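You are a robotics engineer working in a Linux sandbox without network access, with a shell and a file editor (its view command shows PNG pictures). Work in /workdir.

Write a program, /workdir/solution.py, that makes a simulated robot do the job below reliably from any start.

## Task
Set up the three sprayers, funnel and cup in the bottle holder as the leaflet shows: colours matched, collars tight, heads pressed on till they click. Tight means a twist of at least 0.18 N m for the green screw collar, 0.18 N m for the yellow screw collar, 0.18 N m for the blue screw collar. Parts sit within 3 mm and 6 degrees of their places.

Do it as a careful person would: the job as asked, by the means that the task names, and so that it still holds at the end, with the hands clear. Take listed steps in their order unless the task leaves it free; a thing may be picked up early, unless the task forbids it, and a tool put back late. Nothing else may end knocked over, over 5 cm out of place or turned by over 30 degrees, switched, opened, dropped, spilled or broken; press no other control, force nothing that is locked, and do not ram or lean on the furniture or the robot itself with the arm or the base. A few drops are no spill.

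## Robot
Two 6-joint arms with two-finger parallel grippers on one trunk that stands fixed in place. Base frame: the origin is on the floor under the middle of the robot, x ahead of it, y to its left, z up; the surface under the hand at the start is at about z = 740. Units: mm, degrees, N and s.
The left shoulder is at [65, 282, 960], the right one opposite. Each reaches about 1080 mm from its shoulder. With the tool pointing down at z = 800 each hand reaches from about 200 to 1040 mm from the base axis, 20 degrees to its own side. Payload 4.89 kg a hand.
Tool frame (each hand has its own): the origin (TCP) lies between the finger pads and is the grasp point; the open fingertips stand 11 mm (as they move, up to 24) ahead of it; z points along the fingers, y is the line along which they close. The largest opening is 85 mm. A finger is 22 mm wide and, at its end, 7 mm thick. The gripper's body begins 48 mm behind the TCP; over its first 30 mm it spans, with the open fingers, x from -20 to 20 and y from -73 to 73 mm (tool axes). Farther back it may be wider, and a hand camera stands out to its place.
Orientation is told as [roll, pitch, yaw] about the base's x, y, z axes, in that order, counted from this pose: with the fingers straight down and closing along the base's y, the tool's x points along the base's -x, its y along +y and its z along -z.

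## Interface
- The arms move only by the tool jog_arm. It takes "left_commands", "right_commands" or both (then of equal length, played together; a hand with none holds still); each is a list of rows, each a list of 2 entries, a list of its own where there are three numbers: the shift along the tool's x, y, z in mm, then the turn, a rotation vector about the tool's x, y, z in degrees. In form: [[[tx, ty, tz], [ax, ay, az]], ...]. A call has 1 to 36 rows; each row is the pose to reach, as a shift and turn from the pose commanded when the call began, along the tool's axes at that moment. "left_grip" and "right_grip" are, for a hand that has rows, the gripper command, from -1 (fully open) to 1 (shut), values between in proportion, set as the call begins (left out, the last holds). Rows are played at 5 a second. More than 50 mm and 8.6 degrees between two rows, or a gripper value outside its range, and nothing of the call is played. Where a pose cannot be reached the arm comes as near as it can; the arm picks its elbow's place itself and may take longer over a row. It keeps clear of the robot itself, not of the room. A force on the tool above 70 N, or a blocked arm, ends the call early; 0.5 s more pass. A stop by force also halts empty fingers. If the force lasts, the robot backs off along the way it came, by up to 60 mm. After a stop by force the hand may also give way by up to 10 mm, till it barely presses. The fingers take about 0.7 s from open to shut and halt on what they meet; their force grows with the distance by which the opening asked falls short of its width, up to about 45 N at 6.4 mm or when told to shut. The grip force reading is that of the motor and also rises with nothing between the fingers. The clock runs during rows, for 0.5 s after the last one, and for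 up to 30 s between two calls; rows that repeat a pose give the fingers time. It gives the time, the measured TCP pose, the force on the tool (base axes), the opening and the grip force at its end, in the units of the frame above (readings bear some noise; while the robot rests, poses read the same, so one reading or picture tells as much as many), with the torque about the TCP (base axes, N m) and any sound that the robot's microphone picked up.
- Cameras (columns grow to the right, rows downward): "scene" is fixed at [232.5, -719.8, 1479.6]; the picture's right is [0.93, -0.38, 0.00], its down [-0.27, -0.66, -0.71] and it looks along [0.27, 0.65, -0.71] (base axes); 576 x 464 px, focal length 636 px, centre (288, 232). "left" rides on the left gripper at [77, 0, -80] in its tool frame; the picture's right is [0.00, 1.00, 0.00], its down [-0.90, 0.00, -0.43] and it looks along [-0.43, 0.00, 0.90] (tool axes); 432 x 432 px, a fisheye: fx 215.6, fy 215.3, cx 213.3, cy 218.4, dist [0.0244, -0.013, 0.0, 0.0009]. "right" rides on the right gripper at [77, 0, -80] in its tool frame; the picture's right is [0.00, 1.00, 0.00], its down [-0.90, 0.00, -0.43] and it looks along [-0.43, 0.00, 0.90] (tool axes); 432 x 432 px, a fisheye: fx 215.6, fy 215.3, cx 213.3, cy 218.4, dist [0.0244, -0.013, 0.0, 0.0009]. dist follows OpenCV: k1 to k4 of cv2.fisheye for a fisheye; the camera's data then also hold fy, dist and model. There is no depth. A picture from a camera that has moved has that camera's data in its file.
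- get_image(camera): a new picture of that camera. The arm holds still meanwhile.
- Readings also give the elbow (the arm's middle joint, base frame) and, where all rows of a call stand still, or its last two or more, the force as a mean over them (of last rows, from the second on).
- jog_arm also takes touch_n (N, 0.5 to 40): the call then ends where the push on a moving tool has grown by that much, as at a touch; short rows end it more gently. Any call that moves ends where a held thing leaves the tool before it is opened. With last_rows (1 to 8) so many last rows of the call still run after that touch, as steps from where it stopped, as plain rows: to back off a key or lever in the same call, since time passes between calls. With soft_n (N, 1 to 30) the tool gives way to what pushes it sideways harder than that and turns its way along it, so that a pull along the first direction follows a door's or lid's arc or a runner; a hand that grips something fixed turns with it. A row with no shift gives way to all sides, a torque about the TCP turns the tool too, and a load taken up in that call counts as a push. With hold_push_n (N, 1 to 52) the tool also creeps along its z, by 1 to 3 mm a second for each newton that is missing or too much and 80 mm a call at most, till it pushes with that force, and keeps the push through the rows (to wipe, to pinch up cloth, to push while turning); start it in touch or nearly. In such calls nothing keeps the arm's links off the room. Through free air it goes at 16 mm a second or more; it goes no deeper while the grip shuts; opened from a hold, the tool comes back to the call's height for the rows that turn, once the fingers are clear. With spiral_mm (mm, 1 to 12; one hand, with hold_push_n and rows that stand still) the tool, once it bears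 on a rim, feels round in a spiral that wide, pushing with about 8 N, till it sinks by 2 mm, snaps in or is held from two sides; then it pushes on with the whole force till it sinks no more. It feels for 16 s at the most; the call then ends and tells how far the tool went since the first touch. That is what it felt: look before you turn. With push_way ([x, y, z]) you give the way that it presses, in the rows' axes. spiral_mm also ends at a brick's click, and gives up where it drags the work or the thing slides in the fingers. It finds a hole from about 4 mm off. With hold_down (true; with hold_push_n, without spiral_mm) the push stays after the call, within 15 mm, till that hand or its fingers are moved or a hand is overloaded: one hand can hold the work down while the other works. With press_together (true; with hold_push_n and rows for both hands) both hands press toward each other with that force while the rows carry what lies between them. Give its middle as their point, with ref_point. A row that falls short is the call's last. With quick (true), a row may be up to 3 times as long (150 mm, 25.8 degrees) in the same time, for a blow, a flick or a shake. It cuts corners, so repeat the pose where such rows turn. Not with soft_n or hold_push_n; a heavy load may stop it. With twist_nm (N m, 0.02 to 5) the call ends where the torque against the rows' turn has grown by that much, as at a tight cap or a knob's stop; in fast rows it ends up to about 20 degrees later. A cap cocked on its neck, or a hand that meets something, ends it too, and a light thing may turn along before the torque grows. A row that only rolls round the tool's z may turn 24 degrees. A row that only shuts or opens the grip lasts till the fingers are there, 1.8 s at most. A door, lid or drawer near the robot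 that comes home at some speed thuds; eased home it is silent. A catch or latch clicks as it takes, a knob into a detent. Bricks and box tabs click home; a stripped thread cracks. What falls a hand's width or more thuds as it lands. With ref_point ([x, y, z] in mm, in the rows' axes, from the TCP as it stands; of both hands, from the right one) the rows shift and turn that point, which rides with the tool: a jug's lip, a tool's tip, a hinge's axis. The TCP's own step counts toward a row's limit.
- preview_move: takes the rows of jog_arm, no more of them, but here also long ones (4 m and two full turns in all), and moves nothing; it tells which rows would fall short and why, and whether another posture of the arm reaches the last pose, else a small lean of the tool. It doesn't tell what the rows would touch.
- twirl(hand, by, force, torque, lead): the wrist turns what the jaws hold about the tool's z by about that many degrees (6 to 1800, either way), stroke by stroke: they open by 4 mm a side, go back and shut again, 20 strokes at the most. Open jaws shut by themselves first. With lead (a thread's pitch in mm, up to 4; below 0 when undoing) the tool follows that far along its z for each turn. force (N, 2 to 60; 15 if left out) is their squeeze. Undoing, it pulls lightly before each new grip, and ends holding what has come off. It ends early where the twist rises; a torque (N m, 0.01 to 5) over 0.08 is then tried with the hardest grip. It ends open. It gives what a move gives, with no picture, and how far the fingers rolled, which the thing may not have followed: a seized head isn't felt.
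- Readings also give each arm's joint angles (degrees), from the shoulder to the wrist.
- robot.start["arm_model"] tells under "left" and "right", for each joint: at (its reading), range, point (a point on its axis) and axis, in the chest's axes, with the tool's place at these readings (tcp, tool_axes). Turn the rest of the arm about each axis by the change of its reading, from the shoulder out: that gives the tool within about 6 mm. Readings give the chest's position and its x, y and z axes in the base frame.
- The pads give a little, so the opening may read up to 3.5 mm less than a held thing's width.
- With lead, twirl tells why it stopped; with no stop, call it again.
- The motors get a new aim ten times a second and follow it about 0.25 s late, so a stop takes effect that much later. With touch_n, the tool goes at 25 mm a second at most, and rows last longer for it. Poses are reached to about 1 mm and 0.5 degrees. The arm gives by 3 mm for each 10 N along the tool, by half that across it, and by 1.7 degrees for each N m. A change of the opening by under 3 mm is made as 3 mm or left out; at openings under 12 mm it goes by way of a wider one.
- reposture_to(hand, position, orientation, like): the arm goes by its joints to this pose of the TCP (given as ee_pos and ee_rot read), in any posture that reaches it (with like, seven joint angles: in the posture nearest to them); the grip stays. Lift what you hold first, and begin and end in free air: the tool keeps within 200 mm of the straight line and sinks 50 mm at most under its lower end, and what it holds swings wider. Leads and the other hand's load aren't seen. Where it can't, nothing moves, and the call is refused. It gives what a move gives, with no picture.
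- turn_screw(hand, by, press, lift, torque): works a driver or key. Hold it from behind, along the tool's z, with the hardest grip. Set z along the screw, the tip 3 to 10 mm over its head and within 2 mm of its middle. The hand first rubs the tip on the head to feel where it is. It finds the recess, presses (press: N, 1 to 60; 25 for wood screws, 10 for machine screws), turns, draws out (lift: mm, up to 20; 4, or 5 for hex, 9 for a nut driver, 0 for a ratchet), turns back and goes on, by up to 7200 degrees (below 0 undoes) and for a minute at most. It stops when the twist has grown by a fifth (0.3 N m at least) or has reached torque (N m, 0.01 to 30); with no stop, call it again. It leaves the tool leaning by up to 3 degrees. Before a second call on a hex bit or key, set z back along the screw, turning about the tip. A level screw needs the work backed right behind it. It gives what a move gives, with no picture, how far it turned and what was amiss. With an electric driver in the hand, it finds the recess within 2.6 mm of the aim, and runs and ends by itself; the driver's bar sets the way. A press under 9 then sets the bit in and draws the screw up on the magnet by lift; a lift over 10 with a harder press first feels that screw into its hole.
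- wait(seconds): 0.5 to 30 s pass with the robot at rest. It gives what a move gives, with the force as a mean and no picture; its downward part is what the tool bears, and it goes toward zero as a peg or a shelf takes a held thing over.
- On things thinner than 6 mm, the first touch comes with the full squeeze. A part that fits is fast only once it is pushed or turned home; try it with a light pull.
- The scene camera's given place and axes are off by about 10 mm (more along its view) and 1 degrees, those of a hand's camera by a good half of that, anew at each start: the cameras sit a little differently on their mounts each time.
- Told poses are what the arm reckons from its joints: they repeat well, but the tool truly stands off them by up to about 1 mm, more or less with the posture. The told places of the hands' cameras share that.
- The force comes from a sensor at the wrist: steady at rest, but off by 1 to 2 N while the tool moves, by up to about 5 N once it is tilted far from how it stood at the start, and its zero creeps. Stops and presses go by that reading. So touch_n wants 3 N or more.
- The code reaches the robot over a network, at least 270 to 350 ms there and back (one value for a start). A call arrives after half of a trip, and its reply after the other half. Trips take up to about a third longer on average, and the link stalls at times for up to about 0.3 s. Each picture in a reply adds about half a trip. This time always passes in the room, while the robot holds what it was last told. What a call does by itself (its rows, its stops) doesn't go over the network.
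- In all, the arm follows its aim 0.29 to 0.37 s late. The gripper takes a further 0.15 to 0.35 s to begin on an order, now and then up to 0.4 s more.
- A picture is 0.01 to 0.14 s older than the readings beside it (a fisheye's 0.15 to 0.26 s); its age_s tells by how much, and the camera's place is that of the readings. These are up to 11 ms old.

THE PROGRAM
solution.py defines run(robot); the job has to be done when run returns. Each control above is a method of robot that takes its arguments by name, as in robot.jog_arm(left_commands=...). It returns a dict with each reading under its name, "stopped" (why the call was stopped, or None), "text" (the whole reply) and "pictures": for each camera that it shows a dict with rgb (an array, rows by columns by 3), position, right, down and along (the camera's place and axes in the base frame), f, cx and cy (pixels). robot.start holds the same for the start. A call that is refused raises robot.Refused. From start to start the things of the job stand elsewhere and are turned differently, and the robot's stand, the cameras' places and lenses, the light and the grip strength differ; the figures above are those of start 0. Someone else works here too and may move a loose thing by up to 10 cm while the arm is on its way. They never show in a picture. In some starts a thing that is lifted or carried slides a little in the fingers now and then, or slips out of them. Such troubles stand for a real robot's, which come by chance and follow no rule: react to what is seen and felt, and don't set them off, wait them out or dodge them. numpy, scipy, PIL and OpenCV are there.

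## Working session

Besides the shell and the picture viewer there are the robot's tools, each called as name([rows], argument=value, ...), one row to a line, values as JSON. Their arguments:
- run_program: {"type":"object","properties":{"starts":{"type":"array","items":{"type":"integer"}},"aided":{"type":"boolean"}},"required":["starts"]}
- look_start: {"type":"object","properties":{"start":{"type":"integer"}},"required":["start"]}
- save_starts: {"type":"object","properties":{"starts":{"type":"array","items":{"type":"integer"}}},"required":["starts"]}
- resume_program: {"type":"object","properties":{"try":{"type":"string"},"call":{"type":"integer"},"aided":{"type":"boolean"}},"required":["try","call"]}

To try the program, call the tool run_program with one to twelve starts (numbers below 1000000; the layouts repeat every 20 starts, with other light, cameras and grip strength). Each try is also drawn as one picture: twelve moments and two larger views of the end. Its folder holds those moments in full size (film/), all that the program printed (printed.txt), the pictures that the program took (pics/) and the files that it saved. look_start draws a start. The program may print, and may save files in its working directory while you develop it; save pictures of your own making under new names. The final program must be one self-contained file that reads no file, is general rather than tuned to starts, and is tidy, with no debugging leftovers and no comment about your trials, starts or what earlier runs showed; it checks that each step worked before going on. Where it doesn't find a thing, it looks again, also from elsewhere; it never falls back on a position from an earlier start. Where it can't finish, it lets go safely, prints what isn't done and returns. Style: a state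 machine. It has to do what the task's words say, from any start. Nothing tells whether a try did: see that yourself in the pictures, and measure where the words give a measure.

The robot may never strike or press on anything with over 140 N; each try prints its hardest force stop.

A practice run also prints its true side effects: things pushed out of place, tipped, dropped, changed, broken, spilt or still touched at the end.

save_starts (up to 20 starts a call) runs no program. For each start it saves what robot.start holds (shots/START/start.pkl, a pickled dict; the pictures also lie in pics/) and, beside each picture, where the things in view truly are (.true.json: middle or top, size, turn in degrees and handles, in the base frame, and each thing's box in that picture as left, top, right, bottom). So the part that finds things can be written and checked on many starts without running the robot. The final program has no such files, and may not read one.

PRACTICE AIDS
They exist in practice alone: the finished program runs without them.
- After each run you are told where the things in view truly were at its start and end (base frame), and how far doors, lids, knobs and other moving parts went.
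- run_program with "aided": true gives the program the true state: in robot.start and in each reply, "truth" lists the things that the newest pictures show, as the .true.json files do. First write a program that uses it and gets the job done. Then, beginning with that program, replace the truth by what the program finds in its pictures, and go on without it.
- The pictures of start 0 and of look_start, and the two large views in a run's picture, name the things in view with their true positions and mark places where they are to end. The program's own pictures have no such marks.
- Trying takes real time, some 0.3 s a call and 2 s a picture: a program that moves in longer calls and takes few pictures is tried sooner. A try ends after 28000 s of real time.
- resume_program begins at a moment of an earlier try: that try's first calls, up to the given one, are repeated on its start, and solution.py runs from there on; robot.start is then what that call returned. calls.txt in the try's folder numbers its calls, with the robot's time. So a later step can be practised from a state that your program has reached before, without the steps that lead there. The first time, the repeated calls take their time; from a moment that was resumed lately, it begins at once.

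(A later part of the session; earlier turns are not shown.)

```bash
cd /workdir/dev/src; cat 00_head.py 10_geometry.py 20_shapes.py
```

```text
"""Sets up three sprayers, a funnel and a cup in the bottle holder, in the order of the leaflet."""

import copy
import functools
import itertools
from dataclasses import dataclass, field, replace
from enum import Enum, auto

import cv2
import numpy as np
from scipy import ndimage
from scipy.spatial import ConvexHull
from scipy.spatial.transform import Rotation


# ---------------------------------------------------------------- geometry

X, Y, Z = np.eye(3)


def unit(vectors):
    return vectors / (np.linalg.norm(vectors, axis=-1, keepdims=True) + 1e-12)


def turn(vector):
    """Rotation matrix of a rotation vector in degrees."""
    return Rotation.from_rotvec(np.asarray(vector, float), degrees=True).as_matrix()


def turn_vector(rotation):
    return Rotation.from_matrix(rotation).as_rotvec(degrees=True)


def frame(origin=(0, 0, 0), rotation=np.eye(3)):
    pose = np.eye(4)
    pose[:3, :3], pose[:3, 3] = rotation, origin
    return pose


def invert(pose):
    return frame(-pose[:3, :3].T @ pose[:3, 3], pose[:3, :3].T)


def apply(pose, points):
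    return np.asarray(points, float) @ pose[:3, :3].T + pose[:3, 3]


def shifted(pose, shift):
    return frame(pose[:3, 3] + shift, pose[:3, :3])


def turned(pose, vector, pivot):
    """The pose after a turn about a point."""
    return frame(pivot, turn(vector)) @ shifted(pose, -np.asarray(pivot))


def wrap(angle, period=360.0):
    return (angle + period / 2) % period - period / 2


def heading(vector):
    return np.degrees(np.arctan2(vector[1], vector[0]))


def angle_between(a, b):
    return np.degrees(np.arctan2(np.linalg.norm(np.cross(a, b)), np.dot(a, b)))


def swing(a, b):
    """The least rotation that takes direction a to direction b."""
    return turn(unit(np.cross(a, b)) * angle_between(a, b))


def blend(start, end, share):
    """The pose that lies this share of the way from start to end."""
    rotation = turn(share * turn_vector(end[:3, :3] @ start[:3, :3].T)) @ start[:3, :3]
    return frame(start[:3, 3] + share * (end[:3, 3] - start[:3, 3]), rotation)


def circle(radius, z, centre=(0, 0), count=28):
    """Corners of the polygon that keeps closest to a level circle."""
    a = np.arange(count) * 2 * np.pi / count
    radius = radius * (1 + (np.pi / count) ** 2 / 3)
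    return np.column_stack([centre[0] + radius * np.cos(a), centre[1] + radius * np.sin(a), np.full(count, z)])


def rounded(half_x, half_y, radius, z, centre=(0, 0)):
    """Corners of a level rectangle with rounded corners."""
    points = []
    for quarter, (sx, sy) in enumerate([(1, 1), (-1, 1), (-1, -1), (1, -1)]):
        for a in (quarter + np.linspace(0, 1, 4)) * np.pi / 2:
            points.append([centre[0] + sx * (half_x - radius) + radius * np.cos(a),
                           centre[1] + sy * (half_y - radius) + radius * np.sin(a), z])
    return np.array(points)


def box(xs, ys, zs):
    return np.array(list(itertools.product(xs, ys, zs)), float)


def lathe(*profile, centre=(0, 0), count=28):
    """Corners of a round solid, from (radius, height) pairs."""
    return np.vstack([circle(radius, z, centre, count) for radius, z in profile])


def extrude(profile, half_y):
    """Corners of a prism along y, from (x, z) pairs."""
    return np.array([[x, y, z] for x, z in profile for y in (-half_y, half_y)], float)


def points_along(starts, ends, spacing):
    """Evenly spaced points on a list of segments, with the index of each point's segment."""
    lengths = np.linalg.norm(ends - starts, axis=1)
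    reach = np.cumsum(lengths)
    at = np.arange(spacing / 2, reach[-1] if len(reach) else 0, spacing)
    index = np.searchsorted(reach, at)
    share = 1 - (reach[index] - at) / lengths[index]
    return starts[index] + share[:, None] * (ends - starts)[index], index


class Shape:
    """A rigid body made of coloured convex solids, with flat marks (holes, stripes) on upward faces."""

    def __init__(self, solids, marks=()):
        self.corners = [np.asarray(corners, float) for corners, _ in solids]
        self.colours = np.array([colour for _, colour in solids])
        self.marks = list(marks)
        hulls = [ConvexHull(corners) for corners in self.corners]
        planes = [hull.equations[np.unique(hull.equations.round(4), axis=0, return_index=True)[1]]
                  for hull in hulls]
        most = max(map(len, planes))
        self.planes = np.array([p[np.arange(most) % len(p)] for p in planes], np.float32)
        edges = [(hull.points[np.delete(hull.simplices[face], k)], hull.equations[[face, other]], colour)
                 for hull, colour in zip(hulls, self.colours)
                 for face, others in enumerate(hull.neighbors) for k, other in enumerate(others)
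                 if face < other and hull.equations[face, :3] @ hull.equations[other, :3] < 0.99999]
        self.edge_ends, self.edge_faces, self.edge_colours = (np.array(column) for column in zip(*edges))
        self.points = np.vstack(self.corners)
        self.centre = (self.points.min(axis=0) + self.points.max(axis=0)) / 2
        self.radius = np.linalg.norm(self.points - self.centre, axis=1).max()

    def skin(self):
        """Points spread over the body's surface."""
        hulls = [ConvexHull(corners) for corners in self.corners]
        starts = np.vstack([hull.points[hull.simplices].reshape(-1, 3) for hull in hulls])
        ends = np.vstack([hull.points[np.roll(hull.simplices, 1, axis=1)].reshape(-1, 3) for hull in hulls])
        points = np.vstack([self.points, points_along(starts, ends, 4.0)[0]])
        points = points[self.gap(points) > -1]
        return points[np.unique(np.round(points / 7), axis=0, return_index=True)[1]]

    def core(self):
        """Points spread through the body, away from its surface."""
        areas = np.array([ConvexHull(corners).area for corners in self.corners])
        pick = np.random.default_rng(0).choice
        return np.vstack([0.3 * corners.mean(axis=0) + 0.7 * pick(corners, (int(count) + 1, 2)).mean(axis=1)
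                          for corners, count in zip(self.corners, 100 * areas / areas.sum())])

    def only_marks(self, colours):
        """The marks of these colours, as thin solids."""
        return Shape([(np.vstack([corners - Z, corners + Z]), colour) for corners, colour in self.marks if colour in colours])

    def cast(self, origins, rays, grow=0.0):
        """How far each ray goes till it meets the body (inf if never), and the colour that it meets."""
        rays = np.asarray(rays, np.float32)
        normals = self.planes[..., :3].reshape(-1, 3).T
        size = (-1,) + self.planes.shape[:2]
        height = (np.asarray(origins, np.float32) @ normals).reshape(size) + self.planes[..., 3] - np.float32(grow)
        slope = (rays @ normals).reshape(size)
        slope[np.abs(slope) < 1e-7] = 1e-7
        crossing = -height / slope
        enter = np.where(slope < 0, crossing, -np.inf).max(axis=2)
        leave = np.where(slope > 0, crossing, np.inf).min(axis=2)
        enter[(enter >= leave) | (leave < 0)] = np.inf
        return enter.min(axis=1), self.colours[enter.argmin(axis=1)]

    def gap(self, points, solids=slice(None)):
        """A lower bound on each point's distance from the body, below zero inside it."""
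        points = np.asarray(points, np.float32)
        return np.min([(points @ planes[:, :3].T + planes[:, 3]).max(axis=1) for planes in self.planes[solids]], axis=0)

    def outline(self, eye, spacing):
        """The colour edges that show from eye: points, outward normals across the view, inside colours."""
        front = self.edge_faces[..., :3] @ eye + self.edge_faces[..., 3] > 0
        rim = front[:, 0] != front[:, 1]
        starts, ends = self.edge_ends[rim, 0], self.edge_ends[rim, 1]
        outward, colours = self.edge_faces[rim, :, :3].sum(axis=1), self.edge_colours[rim]
        painted = np.zeros(len(starts), bool)
        for corners, colour in self.marks:
            if eye[2] > corners[0, 2] + 0.2 * np.linalg.norm(eye - corners[0]):
                following = np.roll(corners, -1, axis=0)
                starts, ends = np.vstack([starts, corners]), np.vstack([ends, following])
                outward = np.vstack([outward, np.cross(following - corners, Z)])
                colours = np.append(colours, [colour] * len(corners))
                painted = np.append(painted, [True] * len(corners))
        points, index = points_along(starts, ends, spacing)
        normals = unit(np.cross((ends - starts)[index], points - eye))
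        normals *= np.sign(np.sum(normals * outward[index], axis=1))[:, None]
        depth, behind = self.cast(eye, unit(points + 0.4 * normals - eye))
        hidden = depth < np.linalg.norm(points - eye, axis=1) - 2.5
        merged = np.isfinite(depth) & (behind == colours[index]) & ~painted[index]
        keep = ~hidden & ~merged
        return points[keep], normals[keep], colours[index][keep]


# ---------------------------------------------------------------- the things and the hand (mm)

GREEN, YELLOW, BLUE, RED, WOOD, WHITE, DARK = range(7)
COLOUR_NAMES = {GREEN: "green", YELLOW: "yellow", BLUE: "blue"}

TABLE = 740.0
HOLDER_TOP, POCKET_FLOOR = 40.0, 6.0
POCKETS = {GREEN: (30.0, 90.0), YELLOW: (30.0, 0.0), BLUE: (30.0, -90.0)}
CUP_HOLE, FUNNEL_HOLE = (-37.0, 45.0), (-37.0, -45.0)
HOLES = [(spot, 22.5) for spot in POCKETS.values()] + [(CUP_HOLE, 18.1), (FUNNEL_HOLE, 6.0)]  # with their half widths
RACK_SLOTS = [(-57.0, 0, 10), (0, 0, 10), (57.0, 0, 10)]
PEG_HEIGHT = 41.5
ON_PEG = frame(PEG_HEIGHT * Z, turn(3 * Y))  # a loose head hangs its nose a little

HOLDER = Shape(
    [(np.vstack([rounded(66, 128, 7, 0), rounded(66, 128, 7, HOLDER_TOP)]), DARK)],
    [(rounded(22.5, 22.5, 3.5, HOLDER_TOP, at), DARK) for at in POCKETS.values()]
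    + [(rounded(5.75, 22.4, 0.1, HOLDER_TOP, (x - 31.5, y)), colour) for colour, (x, y) in POCKETS.items()]
    + [(circle(18.1, HOLDER_TOP, CUP_HOLE), DARK), (circle(6.0, HOLDER_TOP, FUNNEL_HOLE), DARK)])
RACK = Shape([(box((-84, 84), (-30, 30), (0, 8)), WOOD), (box((-84, 84), (-22, 22), (114, 122)), WOOD),
              (box((-84, -75), (-22, 22), (7, 115)), WOOD), (box((75, 84), (-22, 22), (7, 115)), WOOD)])
STAND = Shape([(box((-101, 101), (-51, 51), (0, 10)), WOOD)])
BLOCK = Shape([(box((-26, 26), (-26, 26), (0, 40)), WOOD)], [(circle(6, 40), DARK)])
LEAFLET = Shape([(extrude([(0, 0), (152, 264), (160, 264), (160, 0)], 212), WHITE)])
SHEET = Shape([(extrude([(0, 0), (152, 264), (154, 263), (2, 0)], 212), WHITE)])
PEG = Shape([(lathe((9, 0), (9, PEG_HEIGHT), count=12), WOOD), (lathe((5, 40), (5, 52), count=12), WOOD)])

TUBE = Shape([(lathe((11.6, 112.5), (11.6, 122)), WHITE), (lathe((7.6, 103), (7.6, 113), count=16), WHITE),
              (lathe((3.1, 8), (3.1, 104), count=10), WHITE), (lathe((3.3, 0), (3.3, 8), count=10), DARK)])
CUP = Shape([(lathe((17.4, 0), (17.7, 56)), WHITE)], [(circle(14.3, 56), DARK)])
FUNNEL = Shape([(lathe((5, 27.3), (22.8, 51), (23.4, 61.7)), RED), (lathe((5.4, 1), (5.2, 28), count=12), RED)])


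def hoop(outer, inner, bottom, top, count=12):
    """The convex pieces of a ring."""
    rims = np.stack([circle(radius, z, count=2 * count) for radius in (outer, inner) for z in (bottom, top)])
    return [rims[:, np.arange(2 * k, 2 * k + 3) % (2 * count)].reshape(-1, 3) for k in range(count)]


def bottle_shape(colour):
    body = np.vstack([rounded(20.4, 20.4, 7.8, 0), rounded(21.9, 21.9, 8.8, 2), rounded(21.9, 21.9, 8.8, 88),
                      rounded(17.2, 17.2, 8.3, 98.7)])
    return Shape([(body, colour), (lathe((12.3, 97), (12.3, 121)), colour)], [(circle(8.6, 121), DARK)])


def ring_shape(colour):
    return Shape([(piece, colour) for piece in hoop(17.6, 12.65, 0.6, 9.3)])


def collar_shape(colour):
    return Shape([(lathe((16.5, 0.7), (16.5, 22.2), (15.7, 24.2)), colour), (lathe((5.6, 23), (5.6, 34.5)), WHITE)])


def head_shape(colour):
    body = extrude([(-21.2, 19.3), (35.4, 23.1), (36.7, 37.4), (2.2, 42.3), (-25.9, 33.9)], 10.6)
    return Shape([(body, colour), (box((35.5, 48.1), (-6.3, 6.3), (24, 37)), WHITE),
                  (lathe((11.7, 0), (11.7, 9)), WHITE), (lathe((10, 8), (10, 22)), WHITE),
                  (extrude([(24.2, 23), (31.2, 23.3), (41, -13.1), (37, -13.4)], 4), WHITE)])


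@dataclass(frozen=True)
class Hold:
    """A place where the fingers can take a part."""
    middle: tuple
    width: float
    depth: float  # how far past the middle the fingertips reach when they come from above
    azimuth: float = 0.0  # of the line along which they close, from the part's y
    room: float = 15.0  # how much wider they open


@dataclass(frozen=True)
class Kind:
    name: str
    sides: int  # how often it looks the same in one turn about its axis; 0 if it is round
    holds: tuple  # the best one first
    lying: tuple  # the turns (rotation vectors) that lay it on its side
    entry: float  # height of its foot over the table where it begins to go in
    seat: float  # and where it comes to rest
    slack: float = 2.5  # how far above that a light push may leave it
    stands: bool = True  # on the bare table

    @property
    def depth(self):
        return self.entry - self.seat


ON_ITS_SIDE = ((0, 90, 0),)
FUNNELS = Kind("funnel", 0, (Hold((0, 0, 56), 47, 13), Hold((0, 0, 14), 11, 8)), ((0, 71, 0),), HOLDER_TOP, 11,
               stands=False)
CUPS = Kind("cup", 0, (Hold((0, 0, 48), 35, 11), Hold((0, 0, 28), 35, 11), Hold((0, 0, 10), 35, 8)), ON_ITS_SIDE,
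            HOLDER_TOP, POCKET_FLOOR)
BOTTLES = Kind("bottle", 4, (Hold((0, 0, 80), 44, 16), Hold((0, 0, 50), 44, 14), Hold((0, 0, 20), 44, 14)), ON_ITS_SIDE,
               HOLDER_TOP, POCKET_FLOOR)
RINGS = Kind("neck ring", 0, (Hold((0, 0, 6), 35, 4.4),), ON_ITS_SIDE, 127, 104)
TUBES = Kind("dip tube", 0, (Hold((0, 0, 118), 24, 4.4), Hold((0, 0, 85), 6, 6), Hold((0, 0, 30), 6, 6)),
             ((0, 85.6, 0),), 127, 14.5, stands=False)
COLLARS = Kind("screw collar", 0, (Hold((0, 0, 14), 33, 9),), ON_ITS_SIDE, 136.5, 124)
HEADS = Kind("spray head", 1, (Hold((0, 0, 31), 22, 12), Hold((0, 0, 31), 22, 12, 180), Hold((11, 0, 30), 74, 9, 90),
                               Hold((11, 0, 30), 74, 9, 270)), ((90, 0, 0), (-90, 0, 0)), 151.5, 142.5, 8.3, False)
LEAFLET_STEPS = [(FUNNELS, CUPS), (BOTTLES,), (RINGS,), (TUBES,), (COLLARS,), (HEADS,)]

NOZZLE_HEADING = -90.0
TIGHT_COLLAR, THREAD_LEAD, COLLAR_TWIST = 117.0, 3.0, 0.25
FEWEST_DEGREES = 500  # a collar that is firm after less of a turn sits askew


def finger_reach(opening):
    """How far the fingertips stand ahead of the tool's origin at this opening."""
    return np.sqrt(57.5 ** 2 - (opening / 2 - 5.65) ** 2) - 33.0


@functools.lru_cache(maxsize=None)
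def hand_shape(opening):
    """The gripper with its camera and wrist, in the tool frame."""
    tip, pad = finger_reach(opening), opening / 2
    knuckle = 68.0 + 5.0 * (opening / 85.0) ** 2
    solids = [box((-20, 20), (-25, 25), (-48, -100)), box((-20, 20), (-43, 43), (-70, -100)),
              lathe((40, -97), (40, -200), count=12), lathe((60, -195), (60, -290), count=8),
              box((64, 102), (-15, 15), (-82, -118)), box((35, 70), (-10, 10), (-100, -128)),
              box((-58, -30), (-16, 16), (-80, -122))]
    for side in (np.array([1, 1, 1]), np.array([1, -1, 1])):
        solids += [
            side * np.vstack([box((-11, 11), (pad, pad + 7), (tip,)),
                              box((-11, 11), (pad, pad + 14), (tip - 9, tip - 40))]),
            side * np.vstack([box((-14, 14), (pad, pad + 18), (tip - 37,)),
                              box((-14, 14), (pad, pad + 34), (tip - 45, tip - 54))]),
            side * np.vstack([box((-20, 20), (pad - 1, pad + 14), (tip - 44,)), box((-20, 20), (6, 21), (-82,))]),
            side * np.vstack([box((-10, 10), (pad + 18, pad + 34), (tip - 48,)),
                              box((-10, 10), (40, knuckle), (-72, -93))])]
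    return Shape([(corners, DARK) for corners in solids])
```

```bash
cd /workdir/dev/src; cat 40_world.py 50_arms.py
```

```text
# ---------------------------------------------------------------- what is known of the table

HINT, FOUND, SURE = 0.2, 0.45, 0.75  # how well a model has to suit the pictures


@dataclass(eq=False)
class Part(Thing):
    kind: Kind = None
    colour: int = None
    done: bool = False
    tries: int = 0
    rolled: float = 0.0  # how far a collar has been screwed on, in degrees
    clicked: bool = False  # whether a head has snapped on
    doubts: tuple = ()  # places where it was expected and then not seen

    @property
    def spot(self):
        """Its place in the holder, from above."""
        return {FUNNELS: FUNNEL_HOLE, CUPS: CUP_HOLE}.get(self.kind) or POCKETS[self.colour]


def make_parts():
    def coloured(kind, shape_of):
        return [Part(f"{name} {kind.name}", shape_of(colour), sides=kind.sides, kind=kind, colour=colour)
                for colour, name in COLOUR_NAMES.items()]

    return ([Part("funnel", FUNNEL, kind=FUNNELS), Part("cup", CUP, kind=CUPS)] + coloured(BOTTLES, bottle_shape)
            + coloured(RINGS, ring_shape) + coloured(TUBES, lambda colour: TUBE) + coloured(COLLARS, collar_shape)
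            + coloured(HEADS, head_shape))


def spins(sides, height=0.0, step=15.0):
    """The upright poses, at this height, in which a thing with so many like sides looks different."""
    return [frame(height * Z, turn(yaw * Z)) for yaw in (np.arange(0, 360 / sides, step) if sides else [0])]


def resting(shape, rotation, height=0.0):
    """The pose with this rotation whose middle is over the origin and whose lowest point is at this height."""
    middle = rotation @ shape.centre
    return frame((-middle[0], -middle[1], height - (shape.points @ rotation[2]).min()), rotation)


def tumbles(part, tilts, height):
    """The poses in which a part with one of these tilts rests at this height."""
    step = 7.5 if part.shape.radius > 55 else 15.0
    return [resting(part.shape, spin[:3, :3] @ turn(tilt), height) for tilt in tilts for spin in spins(1, step=step)]


def upright(pose, limit=8.0):
    return angle_between(pose[:3, 2], Z) < limit


def nearest_views(views, point, count):
    return sorted((view for view in views if view.shows(point)), key=lambda view: np.linalg.norm(view.eye - point))[:count]


class World:
    def __init__(self):
        self.holder = Thing("holder", HOLDER, sides=1)
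        self.rack = Thing("tube rack", RACK, sides=2)
        self.stands = [self.rack, Thing("head stand", STAND, sides=2), Thing("funnel block", BLOCK, sides=4)]
        self.parts = make_parts()
        self.pegs, self.leaflets, self.clutter = [], [], None

    def things(self, *left_out):
        return [thing for thing in [self.holder] + self.stands + self.pegs + self.parts + self.leaflets
                if not thing.missing and thing not in left_out]

    def part(self, kind, colour):
        return next(part for part in self.parts if part.kind is kind and part.colour == colour)

    def seat(self, part):
        """The part's pose in the holder."""
        return self.holder.pose @ frame((*part.spot, part.kind.seat), turn(NOZZLE_HEADING * Z))

    def open_seats(self, part):
        """The places in the holder that this part may have got into."""
        return [self.seat(other) for other in self.parts if other.kind is part.kind and not other.done and part.tries]

    def seated(self, part):
        """Whether the part is in its place, within 3 mm and 5 degrees; a collar may be screwed down from there."""
        seat = self.seat(part)
        across, up = np.linalg.norm((part.pose - seat)[:2, 3]), (part.pose - seat)[2, 3]
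        off = wrap(heading(part.pose[:3, 0]) - heading(seat[:3, 0]), 360 / part.sides) if part.sides else 0
        lowest = TIGHT_COLLAR - part.kind.seat - 3 if part.kind is COLLARS else -3
        return across < 3 and lowest < up < 3 and abs(off) < 5 and upright(part.pose, 5)

    def blocker(self, part):
        """The stray part that takes up this part's place, or has fallen right beside that of the funnel or the cup."""
        points, room = apply(self.seat(part), part.shape.skin), 18 * (part.kind in (FUNNELS, CUPS))
        return next((other for other in self.parts if other is not part and not other.done and not other.missing
                     and other.gap(points, 20) < (room if other.tries else 0)), None)

    def ahead(self, part):
        """The world as it will be if this part is the last of its step to go in."""
        step = next(index for index, kinds in enumerate(LEAFLET_STEPS) if part.kind in kinds)
        world = copy.copy(self)
        world.parts = [replace(other, pose=self.seat(other))
                       if other is not part and any(other.kind in kinds for kinds in LEAFLET_STEPS[:step + 1]) else other
                       for other in self.parts]
        return world

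    def sight_seat(self, part, view):
        """The middle of the part's place, going by where this view shows the thing that takes it."""
        if part.kind in (FUNNELS, CUPS, BOTTLES):
            base, spot = self.holder, part.spot
        else:
            base, spot = self.part(COLLARS if part.kind is HEADS else BOTTLES, part.colour), (0, 0)
        pose, _ = fit_pose(base.shape, base.pose, [view], (0.5, 0.5, 0.01, 0.01, 0.01, 0.05), (4, 2, 2), self.things(base))
        return np.append(apply(pose, (*spot, 0))[:2], TABLE + part.kind.seat)

    def over_hole(self, points, leeway=0.0):
        """Which points lie, seen from above, in one of the holder's holes."""
        local = apply(invert(self.holder.pose), points)[..., :2]
        return np.any([np.abs(local - spot).max(axis=-1) < half + leeway for spot, half in HOLES], axis=0)

    def support(self, point):
        """The height over the table of what would bear a thing that stands at this point."""
        if self.over_hole(point):
            return POCKET_FLOOR
        tops = [thing.shape.points[:, 2].max() for thing in [self.holder] + self.stands[1:]
                if not thing.missing and thing.gap(np.array([[*point[:2], TABLE + 5]]), 1) < 0]
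        return max(tops, default=0.0)

    def standing_guesses(self, thing, volume):
        """Upright poses that are worth a closer look."""
        if thing in self.stands:
            return volume.candidates(thing.shape, spins(thing.sides, step=7.5), 3)
        seats = self.open_seats(thing)
        if thing.kind is TUBES:
            return seats + [self.rack.pose @ frame(slot) for slot in RACK_SLOTS if not self.rack.missing]
        if thing.kind is HEADS:
            poses = volume.candidates(thing.shape, [spin @ ON_PEG for spin in spins(1)], 3)
            return seats + poses + [turned(pose, 180 * Z, apply(pose, 7 * X)) for pose in poses]
        sign = CUP.only_marks([DARK]) if thing.kind is CUPS else thing.shape
        poses = volume.candidates(sign, spins(thing.sides) + spins(thing.sides, HOLDER_TOP), 6)
        return seats + [frame((*pose[:2, 3], TABLE + self.support(pose[:3, 3]))) @ spin
                        for pose in poses for spin in spins(thing.sides, step=30)]

    def measure(self, thing, guess, views, loose, free=False):
        """The thing's pose near a guess, and how well it suits the views.

        loose is how far off the guess may be (mm); its height and lean are trusted unless free is set.
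        """
        middle = apply(guess, thing.shape.centre)
        views = nearest_views(views, middle, 8 if free else 4)
        if not views:
            return guess, 0.0
        height, lean = (loose, 2 * loose) if free else (0.05 if len(views) < 3 else 0.3, 0.02)
        spread = (loose, loose, height, lean, lean, 2 * loose if thing.sides or not upright(guess) else 0.01)
        reach = np.clip(1.2 * loose * views[0].focal[0] / np.linalg.norm(views[0].eye - middle), 2, 10).round()
        others = self.things(thing)
        pose, found = fit_pose(thing.shape, guess, views, spread, (reach, reach // 2 + 1, 2, 2), others, frame(middle))
        return pose, agreement(found) * ramp(colour_match(thing.shape, pose, views, others), 0.2, 0.65)

    def vacant(self, thing, pose, leeway=2.5):
        """Whether the thing can be there without reaching deeper than leeway into a known one."""
        def overlaps(other):
            depths = -other.shape.gap(apply(invert(other.pose), points))
            if other is self.holder:
                return np.any((depths > 1.5 * leeway) & ~self.over_hole(points, leeway))
            return np.mean(depths > leeway) > 0.05

        points = apply(pose, thing.shape.core)
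        open_things = self.pegs + [part for part in self.parts if part.kind is FUNNELS and part.done]
        if thing in self.parts and upright(pose, 30):
            open_things += self.stands + [part for part in self.parts if part.done and thing.kind in (RINGS, TUBES, COLLARS)]
        return not any(overlaps(other) for other in self.things(thing, *open_things) if other.gap(points, 1) < 1)

    def standing_matches(self, thing, views, volume):
        return [self.measure(thing, guess, views, 7) for guess in self.standing_guesses(thing, volume)
                if self.vacant(thing, guess, 6)]

    def fallen_matches(self, part, views, volume):
        """Fits of a part that may lie in any way; one that leans has to fit clearly better than one that lies flat."""
        def best_fits(guesses, free):
            fits = [self.measure(part, guess, views, 7, free) for guess in guesses if self.vacant(part, guess, 6)]
            return sorted(fits, key=lambda fit: -fit[1])[:10]

        def doubt(pose):
            missed = sum(np.linalg.norm(apply(pose, part.shape.centre) - place) < 15 for place in part.doubts)
            return 0.12 * missed + 0.2 * (not self.touches(apply(pose, part.shape.skin), part, room=4))

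        perched = [seat @ spin for seat in self.open_seats(part) for share in (0.5, 1)
                   for spin in spins(part.sides, share * part.kind.depth)]
        tilts = [angle * Y for angle in ((174,) if part.kind is HEADS else (20, 45, 65, 110, 135, 180))]
        propped = tumbles(part, part.kind.lying, HOLDER_TOP) + tumbles(part, tilts, 0) + tumbles(part, tilts, HOLDER_TOP)[::2]
        flat = best_fits(perched + volume.candidates(part.shape, tumbles(part, part.kind.lying, 0), 5, 8)
                         + volume.candidates(part.shape, propped, 4, 20), False)
        wedged = [] if part.pose is None else [part.pose]
        if part.shape.colours[0] in HUES:
            wedged += StrayColours(part.shape, views, self.things(part), self.over_hole, volume.middle).candidates(part.sides)[:80]
        leaning = [self.measure(part, self.measure(part, pose, views, 6, True)[0], views, 3, True)
                   for pose, _ in flat + best_fits(wedged, True)]
        return [(pose, score - doubt(pose)) for pose, score in flat + [(pose, score - 0.07) for pose, score in leaning]]

    def take_stock(self, views, around=None, fallen=None):
        """Searches the table, or the piece around a point, for what is missing; returns each thing's best match.

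        All are taken to stand upright, but for the part that is named as fallen.
        """
        low, high = (WORK_LOW, WORK_HIGH) if around is None else np.clip([around[:2] - 230, around[:2] + 230], WORK_LOW, WORK_HIGH)
        volume, best = ColourVolume(views, low, high, self.leaflets), {}
        for group in (self.stands, self.parts):
            matches = []
            for thing in (thing for thing in group if thing.missing):
                fits = self.standing_matches(thing, views, volume)
                if thing is fallen and not any(score > SURE and self.vacant(thing, pose) for pose, score in fits):
                    fits += self.fallen_matches(thing, views, volume)
                matches += [(score, pose, thing) for pose, score in fits]
            for score, pose, thing in sorted(matches, key=lambda match: -match[0]):
                if thing not in best and self.vacant(thing, pose):
                    best[thing] = pose, score
                    if score > FOUND or score > 0.3 and group is self.stands:
                        free = thing is fallen and thing.kind is HEADS
                        thing.pose, thing.missing = self.measure(thing, pose, views, 3, free)[0], False
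        self.note_pegs()
        return best

    def note_pegs(self):
        """Each head that stands at the height of the pegs tells where one of them is."""
        for head in self.parts:
            if head.kind is HEADS and not head.missing and upright(head.pose) and abs(head.pose[2, 3] - TABLE - PEG_HEIGHT) < 3:
                foot = np.append(head.pose[:2, 3], TABLE)
                self.pegs = [peg for peg in self.pegs if np.linalg.norm(peg.pose[:3, 3] - foot) > 40]
                self.pegs.append(Thing("peg", PEG, frame(foot), missing=False))

    def recheck(self, things, views):
        """Marks as missing those things that the views should show well and do not."""
        for thing in things:
            near = [] if thing.missing else [view for view in nearest_views(views, thing.middle, 4)
                                            if np.linalg.norm(view.eye - thing.middle) < 400]
            seen = sum(len(find_edges(view, thing.shape, thing.pose, 2, self.things(thing)).points) for view in near)
            if len(near) > 1 and seen > 80 and self.measure(thing, thing.pose, near, 3)[1] < 0.25:
                thing.missing, thing.done = True, False

    def map_clutter(self, views):
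        """Finds the leaflet behind the holder and those of the neighbours, then whatever else is in the way."""
        for sideways in (np.arange(-50, 51, 25), np.arange(450, 701, 25), -np.arange(450, 701, 25)):
            guesses = [self.holder.pose @ frame((x, y, 0)) for x in range(130, 210, 15) for y in sideways]
            near = sorted(views, key=lambda view: np.linalg.norm(view.eye - guesses[len(guesses) // 2][:3, 3]))[:8]
            fits = [fit_pose(SHEET, guess, near, (20, 20, 0.01, 0.01, 0.01, 3), (10, 6, 3, 2), self.things())
                    for guess in guesses]
            pose, found = max(fits, key=lambda fit: agreement(fit[1]))
            if agreement(found) > 0.25:
                self.leaflets.append(Thing("leaflet", LEAFLET, pose, missing=False))
        self.clutter = Clutter(views, self.things())

    def touches(self, points, *left_out, room=0.6):
        """Whether the points meet the table or a known thing."""
        return min([points[:, 2].min() - TABLE] + [thing.gap(points, room) for thing in self.things(*left_out)]) < room

    def crowding(self, points, room, *left_out):
        """0 if the points keep this much room from everything, more if not, and inf if they are in a known thing."""
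        gaps = np.array([points[:, 2].min() - TABLE] + [thing.gap(points, room) for thing in self.things(*left_out)])
        if gaps.min() < 0.6:
            return np.inf
        if self.clutter is not None:
            gaps = np.append(gaps, self.clutter.gap(points, room + 4) - 4)
        return float(3 * np.sum(np.clip(1 - gaps / room, 0, 3) ** 3))

    def handy(self, point, part, arms):
        """Whether one of the arms reaches both this point and the part's place."""
        return any(arm.reaches(point) and arm.reaches(self.seat(part)[:3, 3]) for arm in arms)

    def free_spots(self, part, arms):
        """A few handy places on the table, in front of the holder, that have the most room around them."""
        def room(spot):
            points = np.array([spot + 10 * Z, spot + 100 * Z])
            return min([self.clutter.gap(points, 130)] + [thing.gap(points, 130) for thing in self.things(part)])

        cells = [cell for cell in table_grid(np.arange(410, 680, 20), np.arange(-300, 301, 20)).reshape(-1, 3)
                 if self.handy(cell, part, arms)]
        spots = []
        for cell in sorted(cells, key=lambda cell: 0.05 * np.linalg.norm(cell - part.middle) - room(cell)):
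            if len(spots) < 4 and all(np.linalg.norm(cell - spot) > 90 for spot in spots):
                spots.append(cell)
        return spots


# ---------------------------------------------------------------- arms

DOWN = np.diag([-1.0, 1.0, -1.0])
WIDEST = 85.3
JOINT_HOUSING = 68 * unit(np.array([corner for corner in itertools.product((-1, 0, 1), repeat=3) if any(corner)]))


def tool_pose(position, yaw):
    """The pose of a tool that points straight down."""
    return frame(position, turn(yaw * Z) @ DOWN)


def lookout(point, yaw, distance, pitch):
    """The tool pose from which the camera has this point well in view."""
    rotation = turn(yaw * Z) @ turn(pitch * Y) @ DOWN
    return frame(point - rotation @ (CAMERA_MOUNT[:3, 3] + distance * np.array([-0.3, 0, 0.954])), rotation)


def distance_between(a, b):
    """How far two poses are apart, in mm and in degrees."""
    move = invert(a) @ b
    return np.array([np.linalg.norm(move[:3, 3]), np.linalg.norm(turn_vector(move[:3, :3]))])


class Arm:
    """One arm with its gripper and camera; keeps track of the pose that was last commanded."""

    def __init__(self, robot, side):
        self.robot, self.side, self.camera = robot, side, Camera()
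        self.sign = 1 if side == "left" else -1
        self.shoulder = np.array([60.0, 420.0 * self.sign, 960.0])
        self.rest = tool_pose((450, 450 * self.sign, 1100), 0)
        self.barred = []  # poses that it has failed to get to
        self.reply = robot.start
        self.aim = self.pose

    def read(self, name):
        return np.array(self.reply[f"{self.side}_{name}"], float)

    @property
    def pose(self):
        rotation = Rotation.from_euler("xyz", self.read("ee_rot"), degrees=True).as_matrix()
        return frame(self.read("ee_pos"), rotation @ DOWN)

    @property
    def opening(self):
        return float(self.read("opening"))

    def at(self, pose):
        return bool(np.all(distance_between(pose, self.pose) < (4, 2)))

    def wrist(self, position, axis):
        """For a tool at this position and along this axis: the way its last link points, and the two joints before it."""
        offset = position - 242 * axis - self.shoulder
        out = np.arctan2(offset[1], offset[0]) + self.sign * np.arcsin(134 / max(np.hypot(*offset[:2]), 134))
        side = np.array([-np.sin(out), np.cos(out), 0])
        link = unit(np.cross(axis, side))
        joint = self.shoulder + offset - 100 * link
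        return link, joint, joint + 127 * self.sign * side

    def roll(self, pose):
        """The angle of the last joint, from the middle of its range."""
        return -heading(-self.wrist(pose[:3, 3], pose[:3, 2])[0] @ pose[:3, :3] * (1, -1, 1))

    def strain(self, pose):
        """How awkward the pose is for this arm: near 0 if easy, inf if out of reach."""
        forearm = self.wrist(pose[:3, 3], pose[:3, 2])[2] - self.shoulder
        stretch, roll = np.linalg.norm(forearm), self.roll(pose)
        across = -self.sign * (pose[1, 3] - 150 * pose[1, 2])
        if stretch > 808 or np.hypot(*forearm[:2]) < 150 or forearm[0] < 40 or abs(roll) > 165 or across > 270:
            return np.inf
        return (0.1 * (roll / 150) ** 2 + 0.3 * ramp(abs(roll), 145, 165) + 0.3 * ramp(stretch, 700, 808)
                + 0.3 * ramp(across, -100, 400) + 4 * sum(np.all(distance_between(pose, bar) < (80, 25)) for bar in self.barred))

    def reaches(self, point):
        """Whether the hand can come straight down on this point."""
        return np.isfinite(self.strain(tool_pose(point + 140 * Z, 0)))

    def body(self, pose, opening):
        """Points on the hand and wrist."""
        _, inner, outer = self.wrist(pose[:3, 3], pose[:3, 2])
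        return np.vstack([apply(pose, hand_shape(int(opening)).skin)]
                         + [centre + JOINT_HOUSING for centre in (inner, (inner + outer) / 2, outer)])

    def between(self, start, goal, share):
        """A pose on the way from start to goal, along which the last joint turns evenly within its range."""
        position, axis = ((1 - share) * start[:3, column] + share * goal[:3, column] for column in (3, 2))
        axis, roll = unit(axis), (1 - share) * self.roll(start) + share * self.roll(goal)
        x = -turn(-roll * axis) @ self.wrist(position, axis)[0]
        return frame(position, np.column_stack([x, np.cross(axis, x), axis]))

    def jog(self, poses, opening=None, **options):
        """Plays one call of rows; True if the tool got to the last one."""
        moves = [invert(self.aim) @ pose for pose in poses]
        rows = {f"{self.side}_commands": [[move[:3, 3].tolist(), turn_vector(move[:3, :3]).tolist()] for move in moves]}
        if opening is not None:
            rows[f"{self.side}_grip"] = float(np.clip(1 - 2 * opening / WIDEST, -1, 1))
        self.reply = self.robot.jog_arm(**rows, **options)
        arrived = not self.reply["stopped"] and self.at(poses[-1])
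        if not arrived or "hold_push_n" in options:
            self.aim = self.pose
        else:
            free = not options and np.linalg.norm(moves[-1][:3, 3]) > 15
            self.aim = blend(poses[-1], self.pose, 0.6 * free)
        return arrived

    def go(self, *goals, step=40.0, opening=None, **options):
        """Moves through the goals in straight lines; True if the tool got to the last one."""
        poses = []
        for start, goal in zip((self.aim,) + goals, goals):
            count = int(max(distance_between(start, goal) / (step, 6.5))) + 1
            poses += [blend(start, goal, k / count) for k in range(1, count + 1)]
        calls = np.array_split(np.array(poses), -(-len(poses) // 26))
        return all(self.jog(rows, opening, **options) for rows in calls)

    def grip(self, opening):
        self.jog([self.aim] * 2, opening)

    def push_down(self, force, **options):
        """Bears down with this force where the tool stands."""
        self.jog([self.aim] * 5, hold_push_n=force, push_way=(-self.aim[2, :3]).tolist(), **options)

    def twirl(self, by, **options):
        self.reply = self.robot.twirl(hand=self.side, by=by, **options)
        self.aim = self.pose

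    def look(self):
        picture = self.robot.get_image(camera=self.side)["pictures"][self.side]
        return View(picture, self.camera, self.opening)
```

```bash
cd /workdir/dev/src; cat 60_plan.py
```

```text
# ---------------------------------------------------------------- choosing grasps and routes

HOVER, STEEPEST = 65.0, 56.0
AWKWARD, DETOUR = 2.5, 4.0  # the cost of a move that is better avoided, and that of setting a part down on the way


@dataclass
class Place:
    """Somewhere to put a part."""
    poses: np.ndarray  # any of these will do
    cost: float = 0.0
    depth: float = 0.0  # how far the part goes in
    final: bool = False


@dataclass
class Plan:
    """How a part is to be moved."""
    cost: float
    arm: Arm = None
    hold: Hold = None
    grasp: np.ndarray = None  # the tool's pose in the part's frame
    start: np.ndarray = None
    goal: np.ndarray = None
    place: Place = None

    @property
    def opening(self):
        return min(self.hold.width + self.hold.room, WIDEST)


def likenesses(part, pose):
    """The poses in which the part looks as it does in this one."""
    if not part.sides and not upright(pose) and not upright(pose @ frame(rotation=DOWN)):
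        pose = pose @ frame(rotation=turn(heading(pose[2, :3]) * Z))
    return np.array([pose @ spin for spin in spins(1, step=360 / part.sides if part.sides else 15.0)])


def final_place(world, part):
    return Place(likenesses(part, world.seat(part)), 0.0, part.kind.depth, True)


def spread_over(spots, part, rotations, step):
    """The poses in which the part rests on one of these spots with one of these rotations, turned any way."""
    return np.array([frame(spot) @ resting(part.shape, turn(yaw * Z) @ rotation)
                     for spot in spots for rotation in rotations for yaw in range(0, 360, step)])


def places_to_stand(world, arms, part, spots):
    """Where the part can be stood up, to be taken anew."""
    if part.kind.stands:
        return [Place(spread_over(spots, part, [np.eye(3)], 15), DETOUR)]
    pegs = [peg.pose @ spin for peg in world.pegs if world.handy(peg.middle, part, arms) for spin in spins(1, PEG_HEIGHT)
            if not world.touches(apply(peg.pose @ spin, part.shape.skin), part, peg)] if part.kind is HEADS else []
    return [Place(np.array(pegs), DETOUR, 12.0)] if pegs else []


def places_to_lie(world, arms, part, spots, onward):
    """Where the part can be laid down so that it is easiest to take on to one of the onward places.

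    A head need not be laid quite flat: it tips onto its side by itself.
    """
    rolls = [np.eye(3)] if part.kind is HEADS else [np.eye(3), turn(180 * Z)]
    plans = [(spot, plan_move(world, arms, part, onward, spread_over([spot], part, [turn(side) @ roll for roll in rolls], 30)))
             for side in part.kind.lying for spot in spots]
    turns = [turn(angle * X) for angle in (0, -30, 30)] if part.kind is HEADS else rolls
    return [Place(spread_over([spot], part, [plan.start[:3, :3] @ rotation], 360), DETOUR + plan.cost)
            for spot, plan in plans if np.isfinite(plan.cost) for rotation in turns]


def grasp_on(part, hold, pitch, poses):
    """The tool's pose on a part, so deep that its fingertips just clear what the part rests on in each of the poses.

    Returns the pose and how poor the grip is, or None if the pads would not cover the hold.
    """
    rotation = turn(hold.azimuth * Z) @ turn(pitch * Y) @ DOWN
    across, depth = (grid.ravel() for grid in np.meshgrid(np.arange(-7, 8), np.arange(hold.depth, 2.4, -0.5)))
    fits = np.ones(len(depth), bool)
    for pose in poses:
        up = pose[2, :3] @ rotation
        room = hold.depth if upright(pose) else pose[2, :3] @ hold.middle - (part.shape.points @ pose[2, :3]).min() - 1.2
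        fits &= 11 * abs(up[0]) - across * up[0] - depth * up[2] + (hold.width / 2 + 7) * abs(up[1]) <= room + 0.3
    if not fits.any():
        return None
    flaws = np.where(fits, (hold.depth - depth + 1.2 * np.abs(across)) / 12, np.inf)
    best = flaws.argmin()
    tool = frame(hold.middle + rotation @ (across[best], 0, depth[best] - finger_reach(hold.width)), rotation)
    clear = hand_shape(int(hold.width) + 4).gap(apply(invert(tool), part.shape.skin)).min() > 0
    return (tool, flaws[best]) if clear else None


def leans(poses, rotation):
    """For each pose of a part: how far from straight down a tool with this rotation on it points (inf if unfit)."""
    tools = poses[:, 2, :3] @ rotation
    angles = np.degrees(np.arccos(np.clip(-tools[:, 2], -1, 1)))
    return np.where((angles < STEEPEST) & (np.abs(tools[:, 1]) < 0.6), angles, np.inf)


def easiest(world, part, plan, poses, limit):
    """Of these poses of the part, the one to which the hand comes down most easily, and what that costs."""
    arm, best = plan.arm, (limit, None)
    costs = [lean / 30 + (max(arm.strain(pose @ plan.grasp), arm.strain(shifted(pose @ plan.grasp, 110 * Z)))
                          if lean / 30 < limit else np.inf) for pose, lean in zip(poses, leans(poses, plan.grasp[:3, :3]))]
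    for index in np.argsort(costs):
        if costs[index] >= best[0]:
            break
        body = arm.body(poses[index] @ plan.grasp, plan.opening)
        if not world.touches(body, part):
            cost = costs[index] + world.crowding(np.vstack([body + up * Z for up in (9, 25, 45, 75, 110)]), 10, part)
            best = min(best, (cost, poses[index]), key=lambda choice: choice[0])
    return best if best[1] is not None else (np.inf, None)


def complete(world, part, plan, starts, limit):
    """Gives the plan its easiest start and goal and adds their cost, or inf if that comes to more than limit."""
    taking, plan.start = easiest(world, part, plan, starts, limit - plan.cost)
    plan.cost += taking
    if np.isfinite(taking):
        putting, plan.goal = easiest(world, part, plan, plan.place.poses, limit - plan.cost)
        plan.cost += putting
    return plan


def plan_move(world, arms, part, places, starts=None):
    """The cheapest way to take the part to one of the places; the tool leans only where it has to."""
    starts, options = likenesses(part, part.pose) if starts is None else starts, []
    for place, (rank, hold), pitch in itertools.product(places, enumerate(part.kind.holds), range(-174, 181, 6)):
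        rotation = turn(hold.azimuth * Z) @ turn(pitch * Y) @ DOWN
        ends = [(angles.min(), poses[angles.argmin()]) for poses in (starts, place.poses) for angles in [leans(poses, rotation)]]
        if np.isfinite(ends[0][0] + ends[1][0]) and (made := grasp_on(part, hold, pitch, [pose for _, pose in ends])):
            cost = place.cost + made[1] + 1.0 * (hold.middle != part.kind.holds[0].middle) + abs(ends[0][0] - ends[1][0]) / 100
            cost += 1.5 * DETOUR * (place.final and ends[1][0] > 25)  # a part goes in best from an upright hand
            options += [(cost + (ends[0][0] + ends[1][0]) / 30, Plan(cost, arm, hold, made[0], place=place)) for arm in arms]
    best = Plan(np.inf)
    for least, plan in sorted(options, key=lambda option: option[0]):
        if least >= best.cost:
            break
        best = min(best, complete(world, part, plan, starts, best.cost), key=lambda plan: plan.cost)
    return best


def pinch(part, tips):
    """The hold that fingertips at this pose in the part's frame would get, or None if it would not last."""
    pad = apply(tips, box(np.arange(-9, 10, 3), (0,), np.arange(-14, 1, 2)))
    left, right = (100 - part.shape.cast(pad + 100 * way, np.tile(-way, (len(pad), 1)))[0] for way in (tips[:3, 1], -tips[:3, 1]))
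    width = left.max() + right.max()
    firm = (left + right > width - 0.8).reshape(7, 8)[1:-1, :-1]
    if 5 < width < WIDEST - 6 and firm.any():
        return Hold(tuple(apply(tips, (0, (left.max() - right.max()) / 2, -3))), width, 3.0, room=6.0)


def plan_rescue(world, arms, part, spots):
    """Any pinch by which a part that lies in a tight spot can be lifted out, to be laid down in the open as it is."""
    place = Place(spread_over(spots, part, [part.pose[:3, :3]], 30), 4 * DETOUR)
    middles = part.shape.core[np.unique(np.round(part.shape.core / 14), axis=0, return_index=True)[1]]
    best = Plan(np.inf)
    for roll, pitch in sorted(itertools.product((0, -12, 12, -24, 24), (0, -20, 20, -40, 40)), key=np.linalg.norm):
        for middle, yaw in itertools.product(middles, range(0, 360, 15)):
            rotation = part.pose[:3, :3].T @ turn(yaw * Z) @ turn(roll * X) @ turn(pitch * Y) @ DOWN
            if hold := pinch(part, frame(middle + 3 * rotation[:, 2], rotation)):
                grasp = frame(hold.middle + (hold.depth - finger_reach(hold.width)) * rotation[:, 2], rotation)
                if hand_shape(int(hold.width + hold.room)).gap(apply(invert(grasp), part.shape.skin)).min() > 0:
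                    for arm in arms:
                        plan = Plan(place.cost + np.linalg.norm(hold.middle - part.shape.centre) / 30, arm, hold, grasp, place=place)
                        best = min(best, complete(world, part, plan, part.pose[None], best.cost), key=lambda plan: plan.cost)
        if np.isfinite(best.cost):
            break
    return best


def plan_aside(world, arms, part):
    """A way to set the part down in the open, from where it can be taken on."""
    spots = world.free_spots(part, arms)
    standing = places_to_stand(world, arms, part, spots)
    plan = plan_move(world, arms, part, standing)
    if plan.cost > 2 * DETOUR:
        lying = places_to_lie(world, arms, part, spots, standing + [final_place(world, part)])
        plan = plan_move(world, arms, part, standing + lying)
    return plan if plan.cost < 6 * DETOUR else min(plan, plan_rescue(world, arms, part, spots), key=lambda plan: plan.cost)


def plan_next(world, arms, due):
    """Of the parts that are due, the one to move next, and how; or another one that has to get out of the way first."""
    def direct(world, part):
        return plan_move(world, arms, part, [final_place(world, part)])

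    aside = functools.partial(plan_aside, world, arms)
    for part in world.parts if due[0].kind is BOTTLES else ():
        if part.kind in (RINGS, COLLARS) and not part.tries and direct(world.ahead(part), part).cost > AWKWARD:
            if np.isfinite((plan := aside(part)).cost):
                return part, plan
    plans = {}
    for part in due:
        if (blocker := world.blocker(part)) is None:
            plans[part] = direct(world, part)
            if plans[part].cost > DETOUR:
                plans[part] = min(plans[part], aside(part), key=lambda plan: plan.cost)
        elif blocker not in due or world.blocker(blocker) is not None:
            plans[blocker] = aside(blocker)
    if all(np.isinf(plan.cost) for plan in plans.values()):
        beside = [other for other in world.parts if other not in plans and (
            other.kind in (FUNNELS, CUPS) and world.blocker(other) in plans if other.done
            else any(np.linalg.norm(other.middle - part.middle) < 110 for part in plans))]
        plans.update({other: aside(other) for other in beside})
    return min(plans.items(), key=lambda item: item[1].cost - 10 * (not upright(item[0].pose)))


def plan_route(world, arm, goal, load=None, held=None):
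    """Waypoints up, across and down to the goal; a load goes no higher than it takes to pass everything with room to spare."""
    ends, best = [arm.aim, goal if load is None else shifted(goal, 20 * Z)], (np.inf, [])
    count = int(max(np.linalg.norm((goal - arm.aim)[:3, 3]) / 24, abs(arm.roll(goal) - arm.roll(arm.aim)) / 6,
                    distance_between(arm.aim, goal)[1] / 6)) + 2
    lowest = max(min(pose[2, 3] for pose in ends), TABLE + 170 if load is None else 0)
    for level in np.arange(lowest, max(lowest, 1100) + 1, 15):
        start, end = (shifted(pose, max(level - pose[2, 3], 0) * Z) for pose in ends)
        way = [arm.between(start, end, share) for share in np.linspace(0, 1, count)]
        swept = [arm.body(pose, arm.opening)[::2] for pose in way]
        swept += [apply(pose @ held, load.shape.skin) for pose in way if load is not None]
        crowding = world.crowding(np.vstack(swept), 22, load)
        cost = min(crowding, 1e4 - level) + level / 300 + 1e4 * sum(np.isinf(arm.strain(pose)) for pose in way)
        best = min(best, (cost, way), key=lambda route: route[0])
        if crowding == 0:
            break
    return best[1] + [goal]
```

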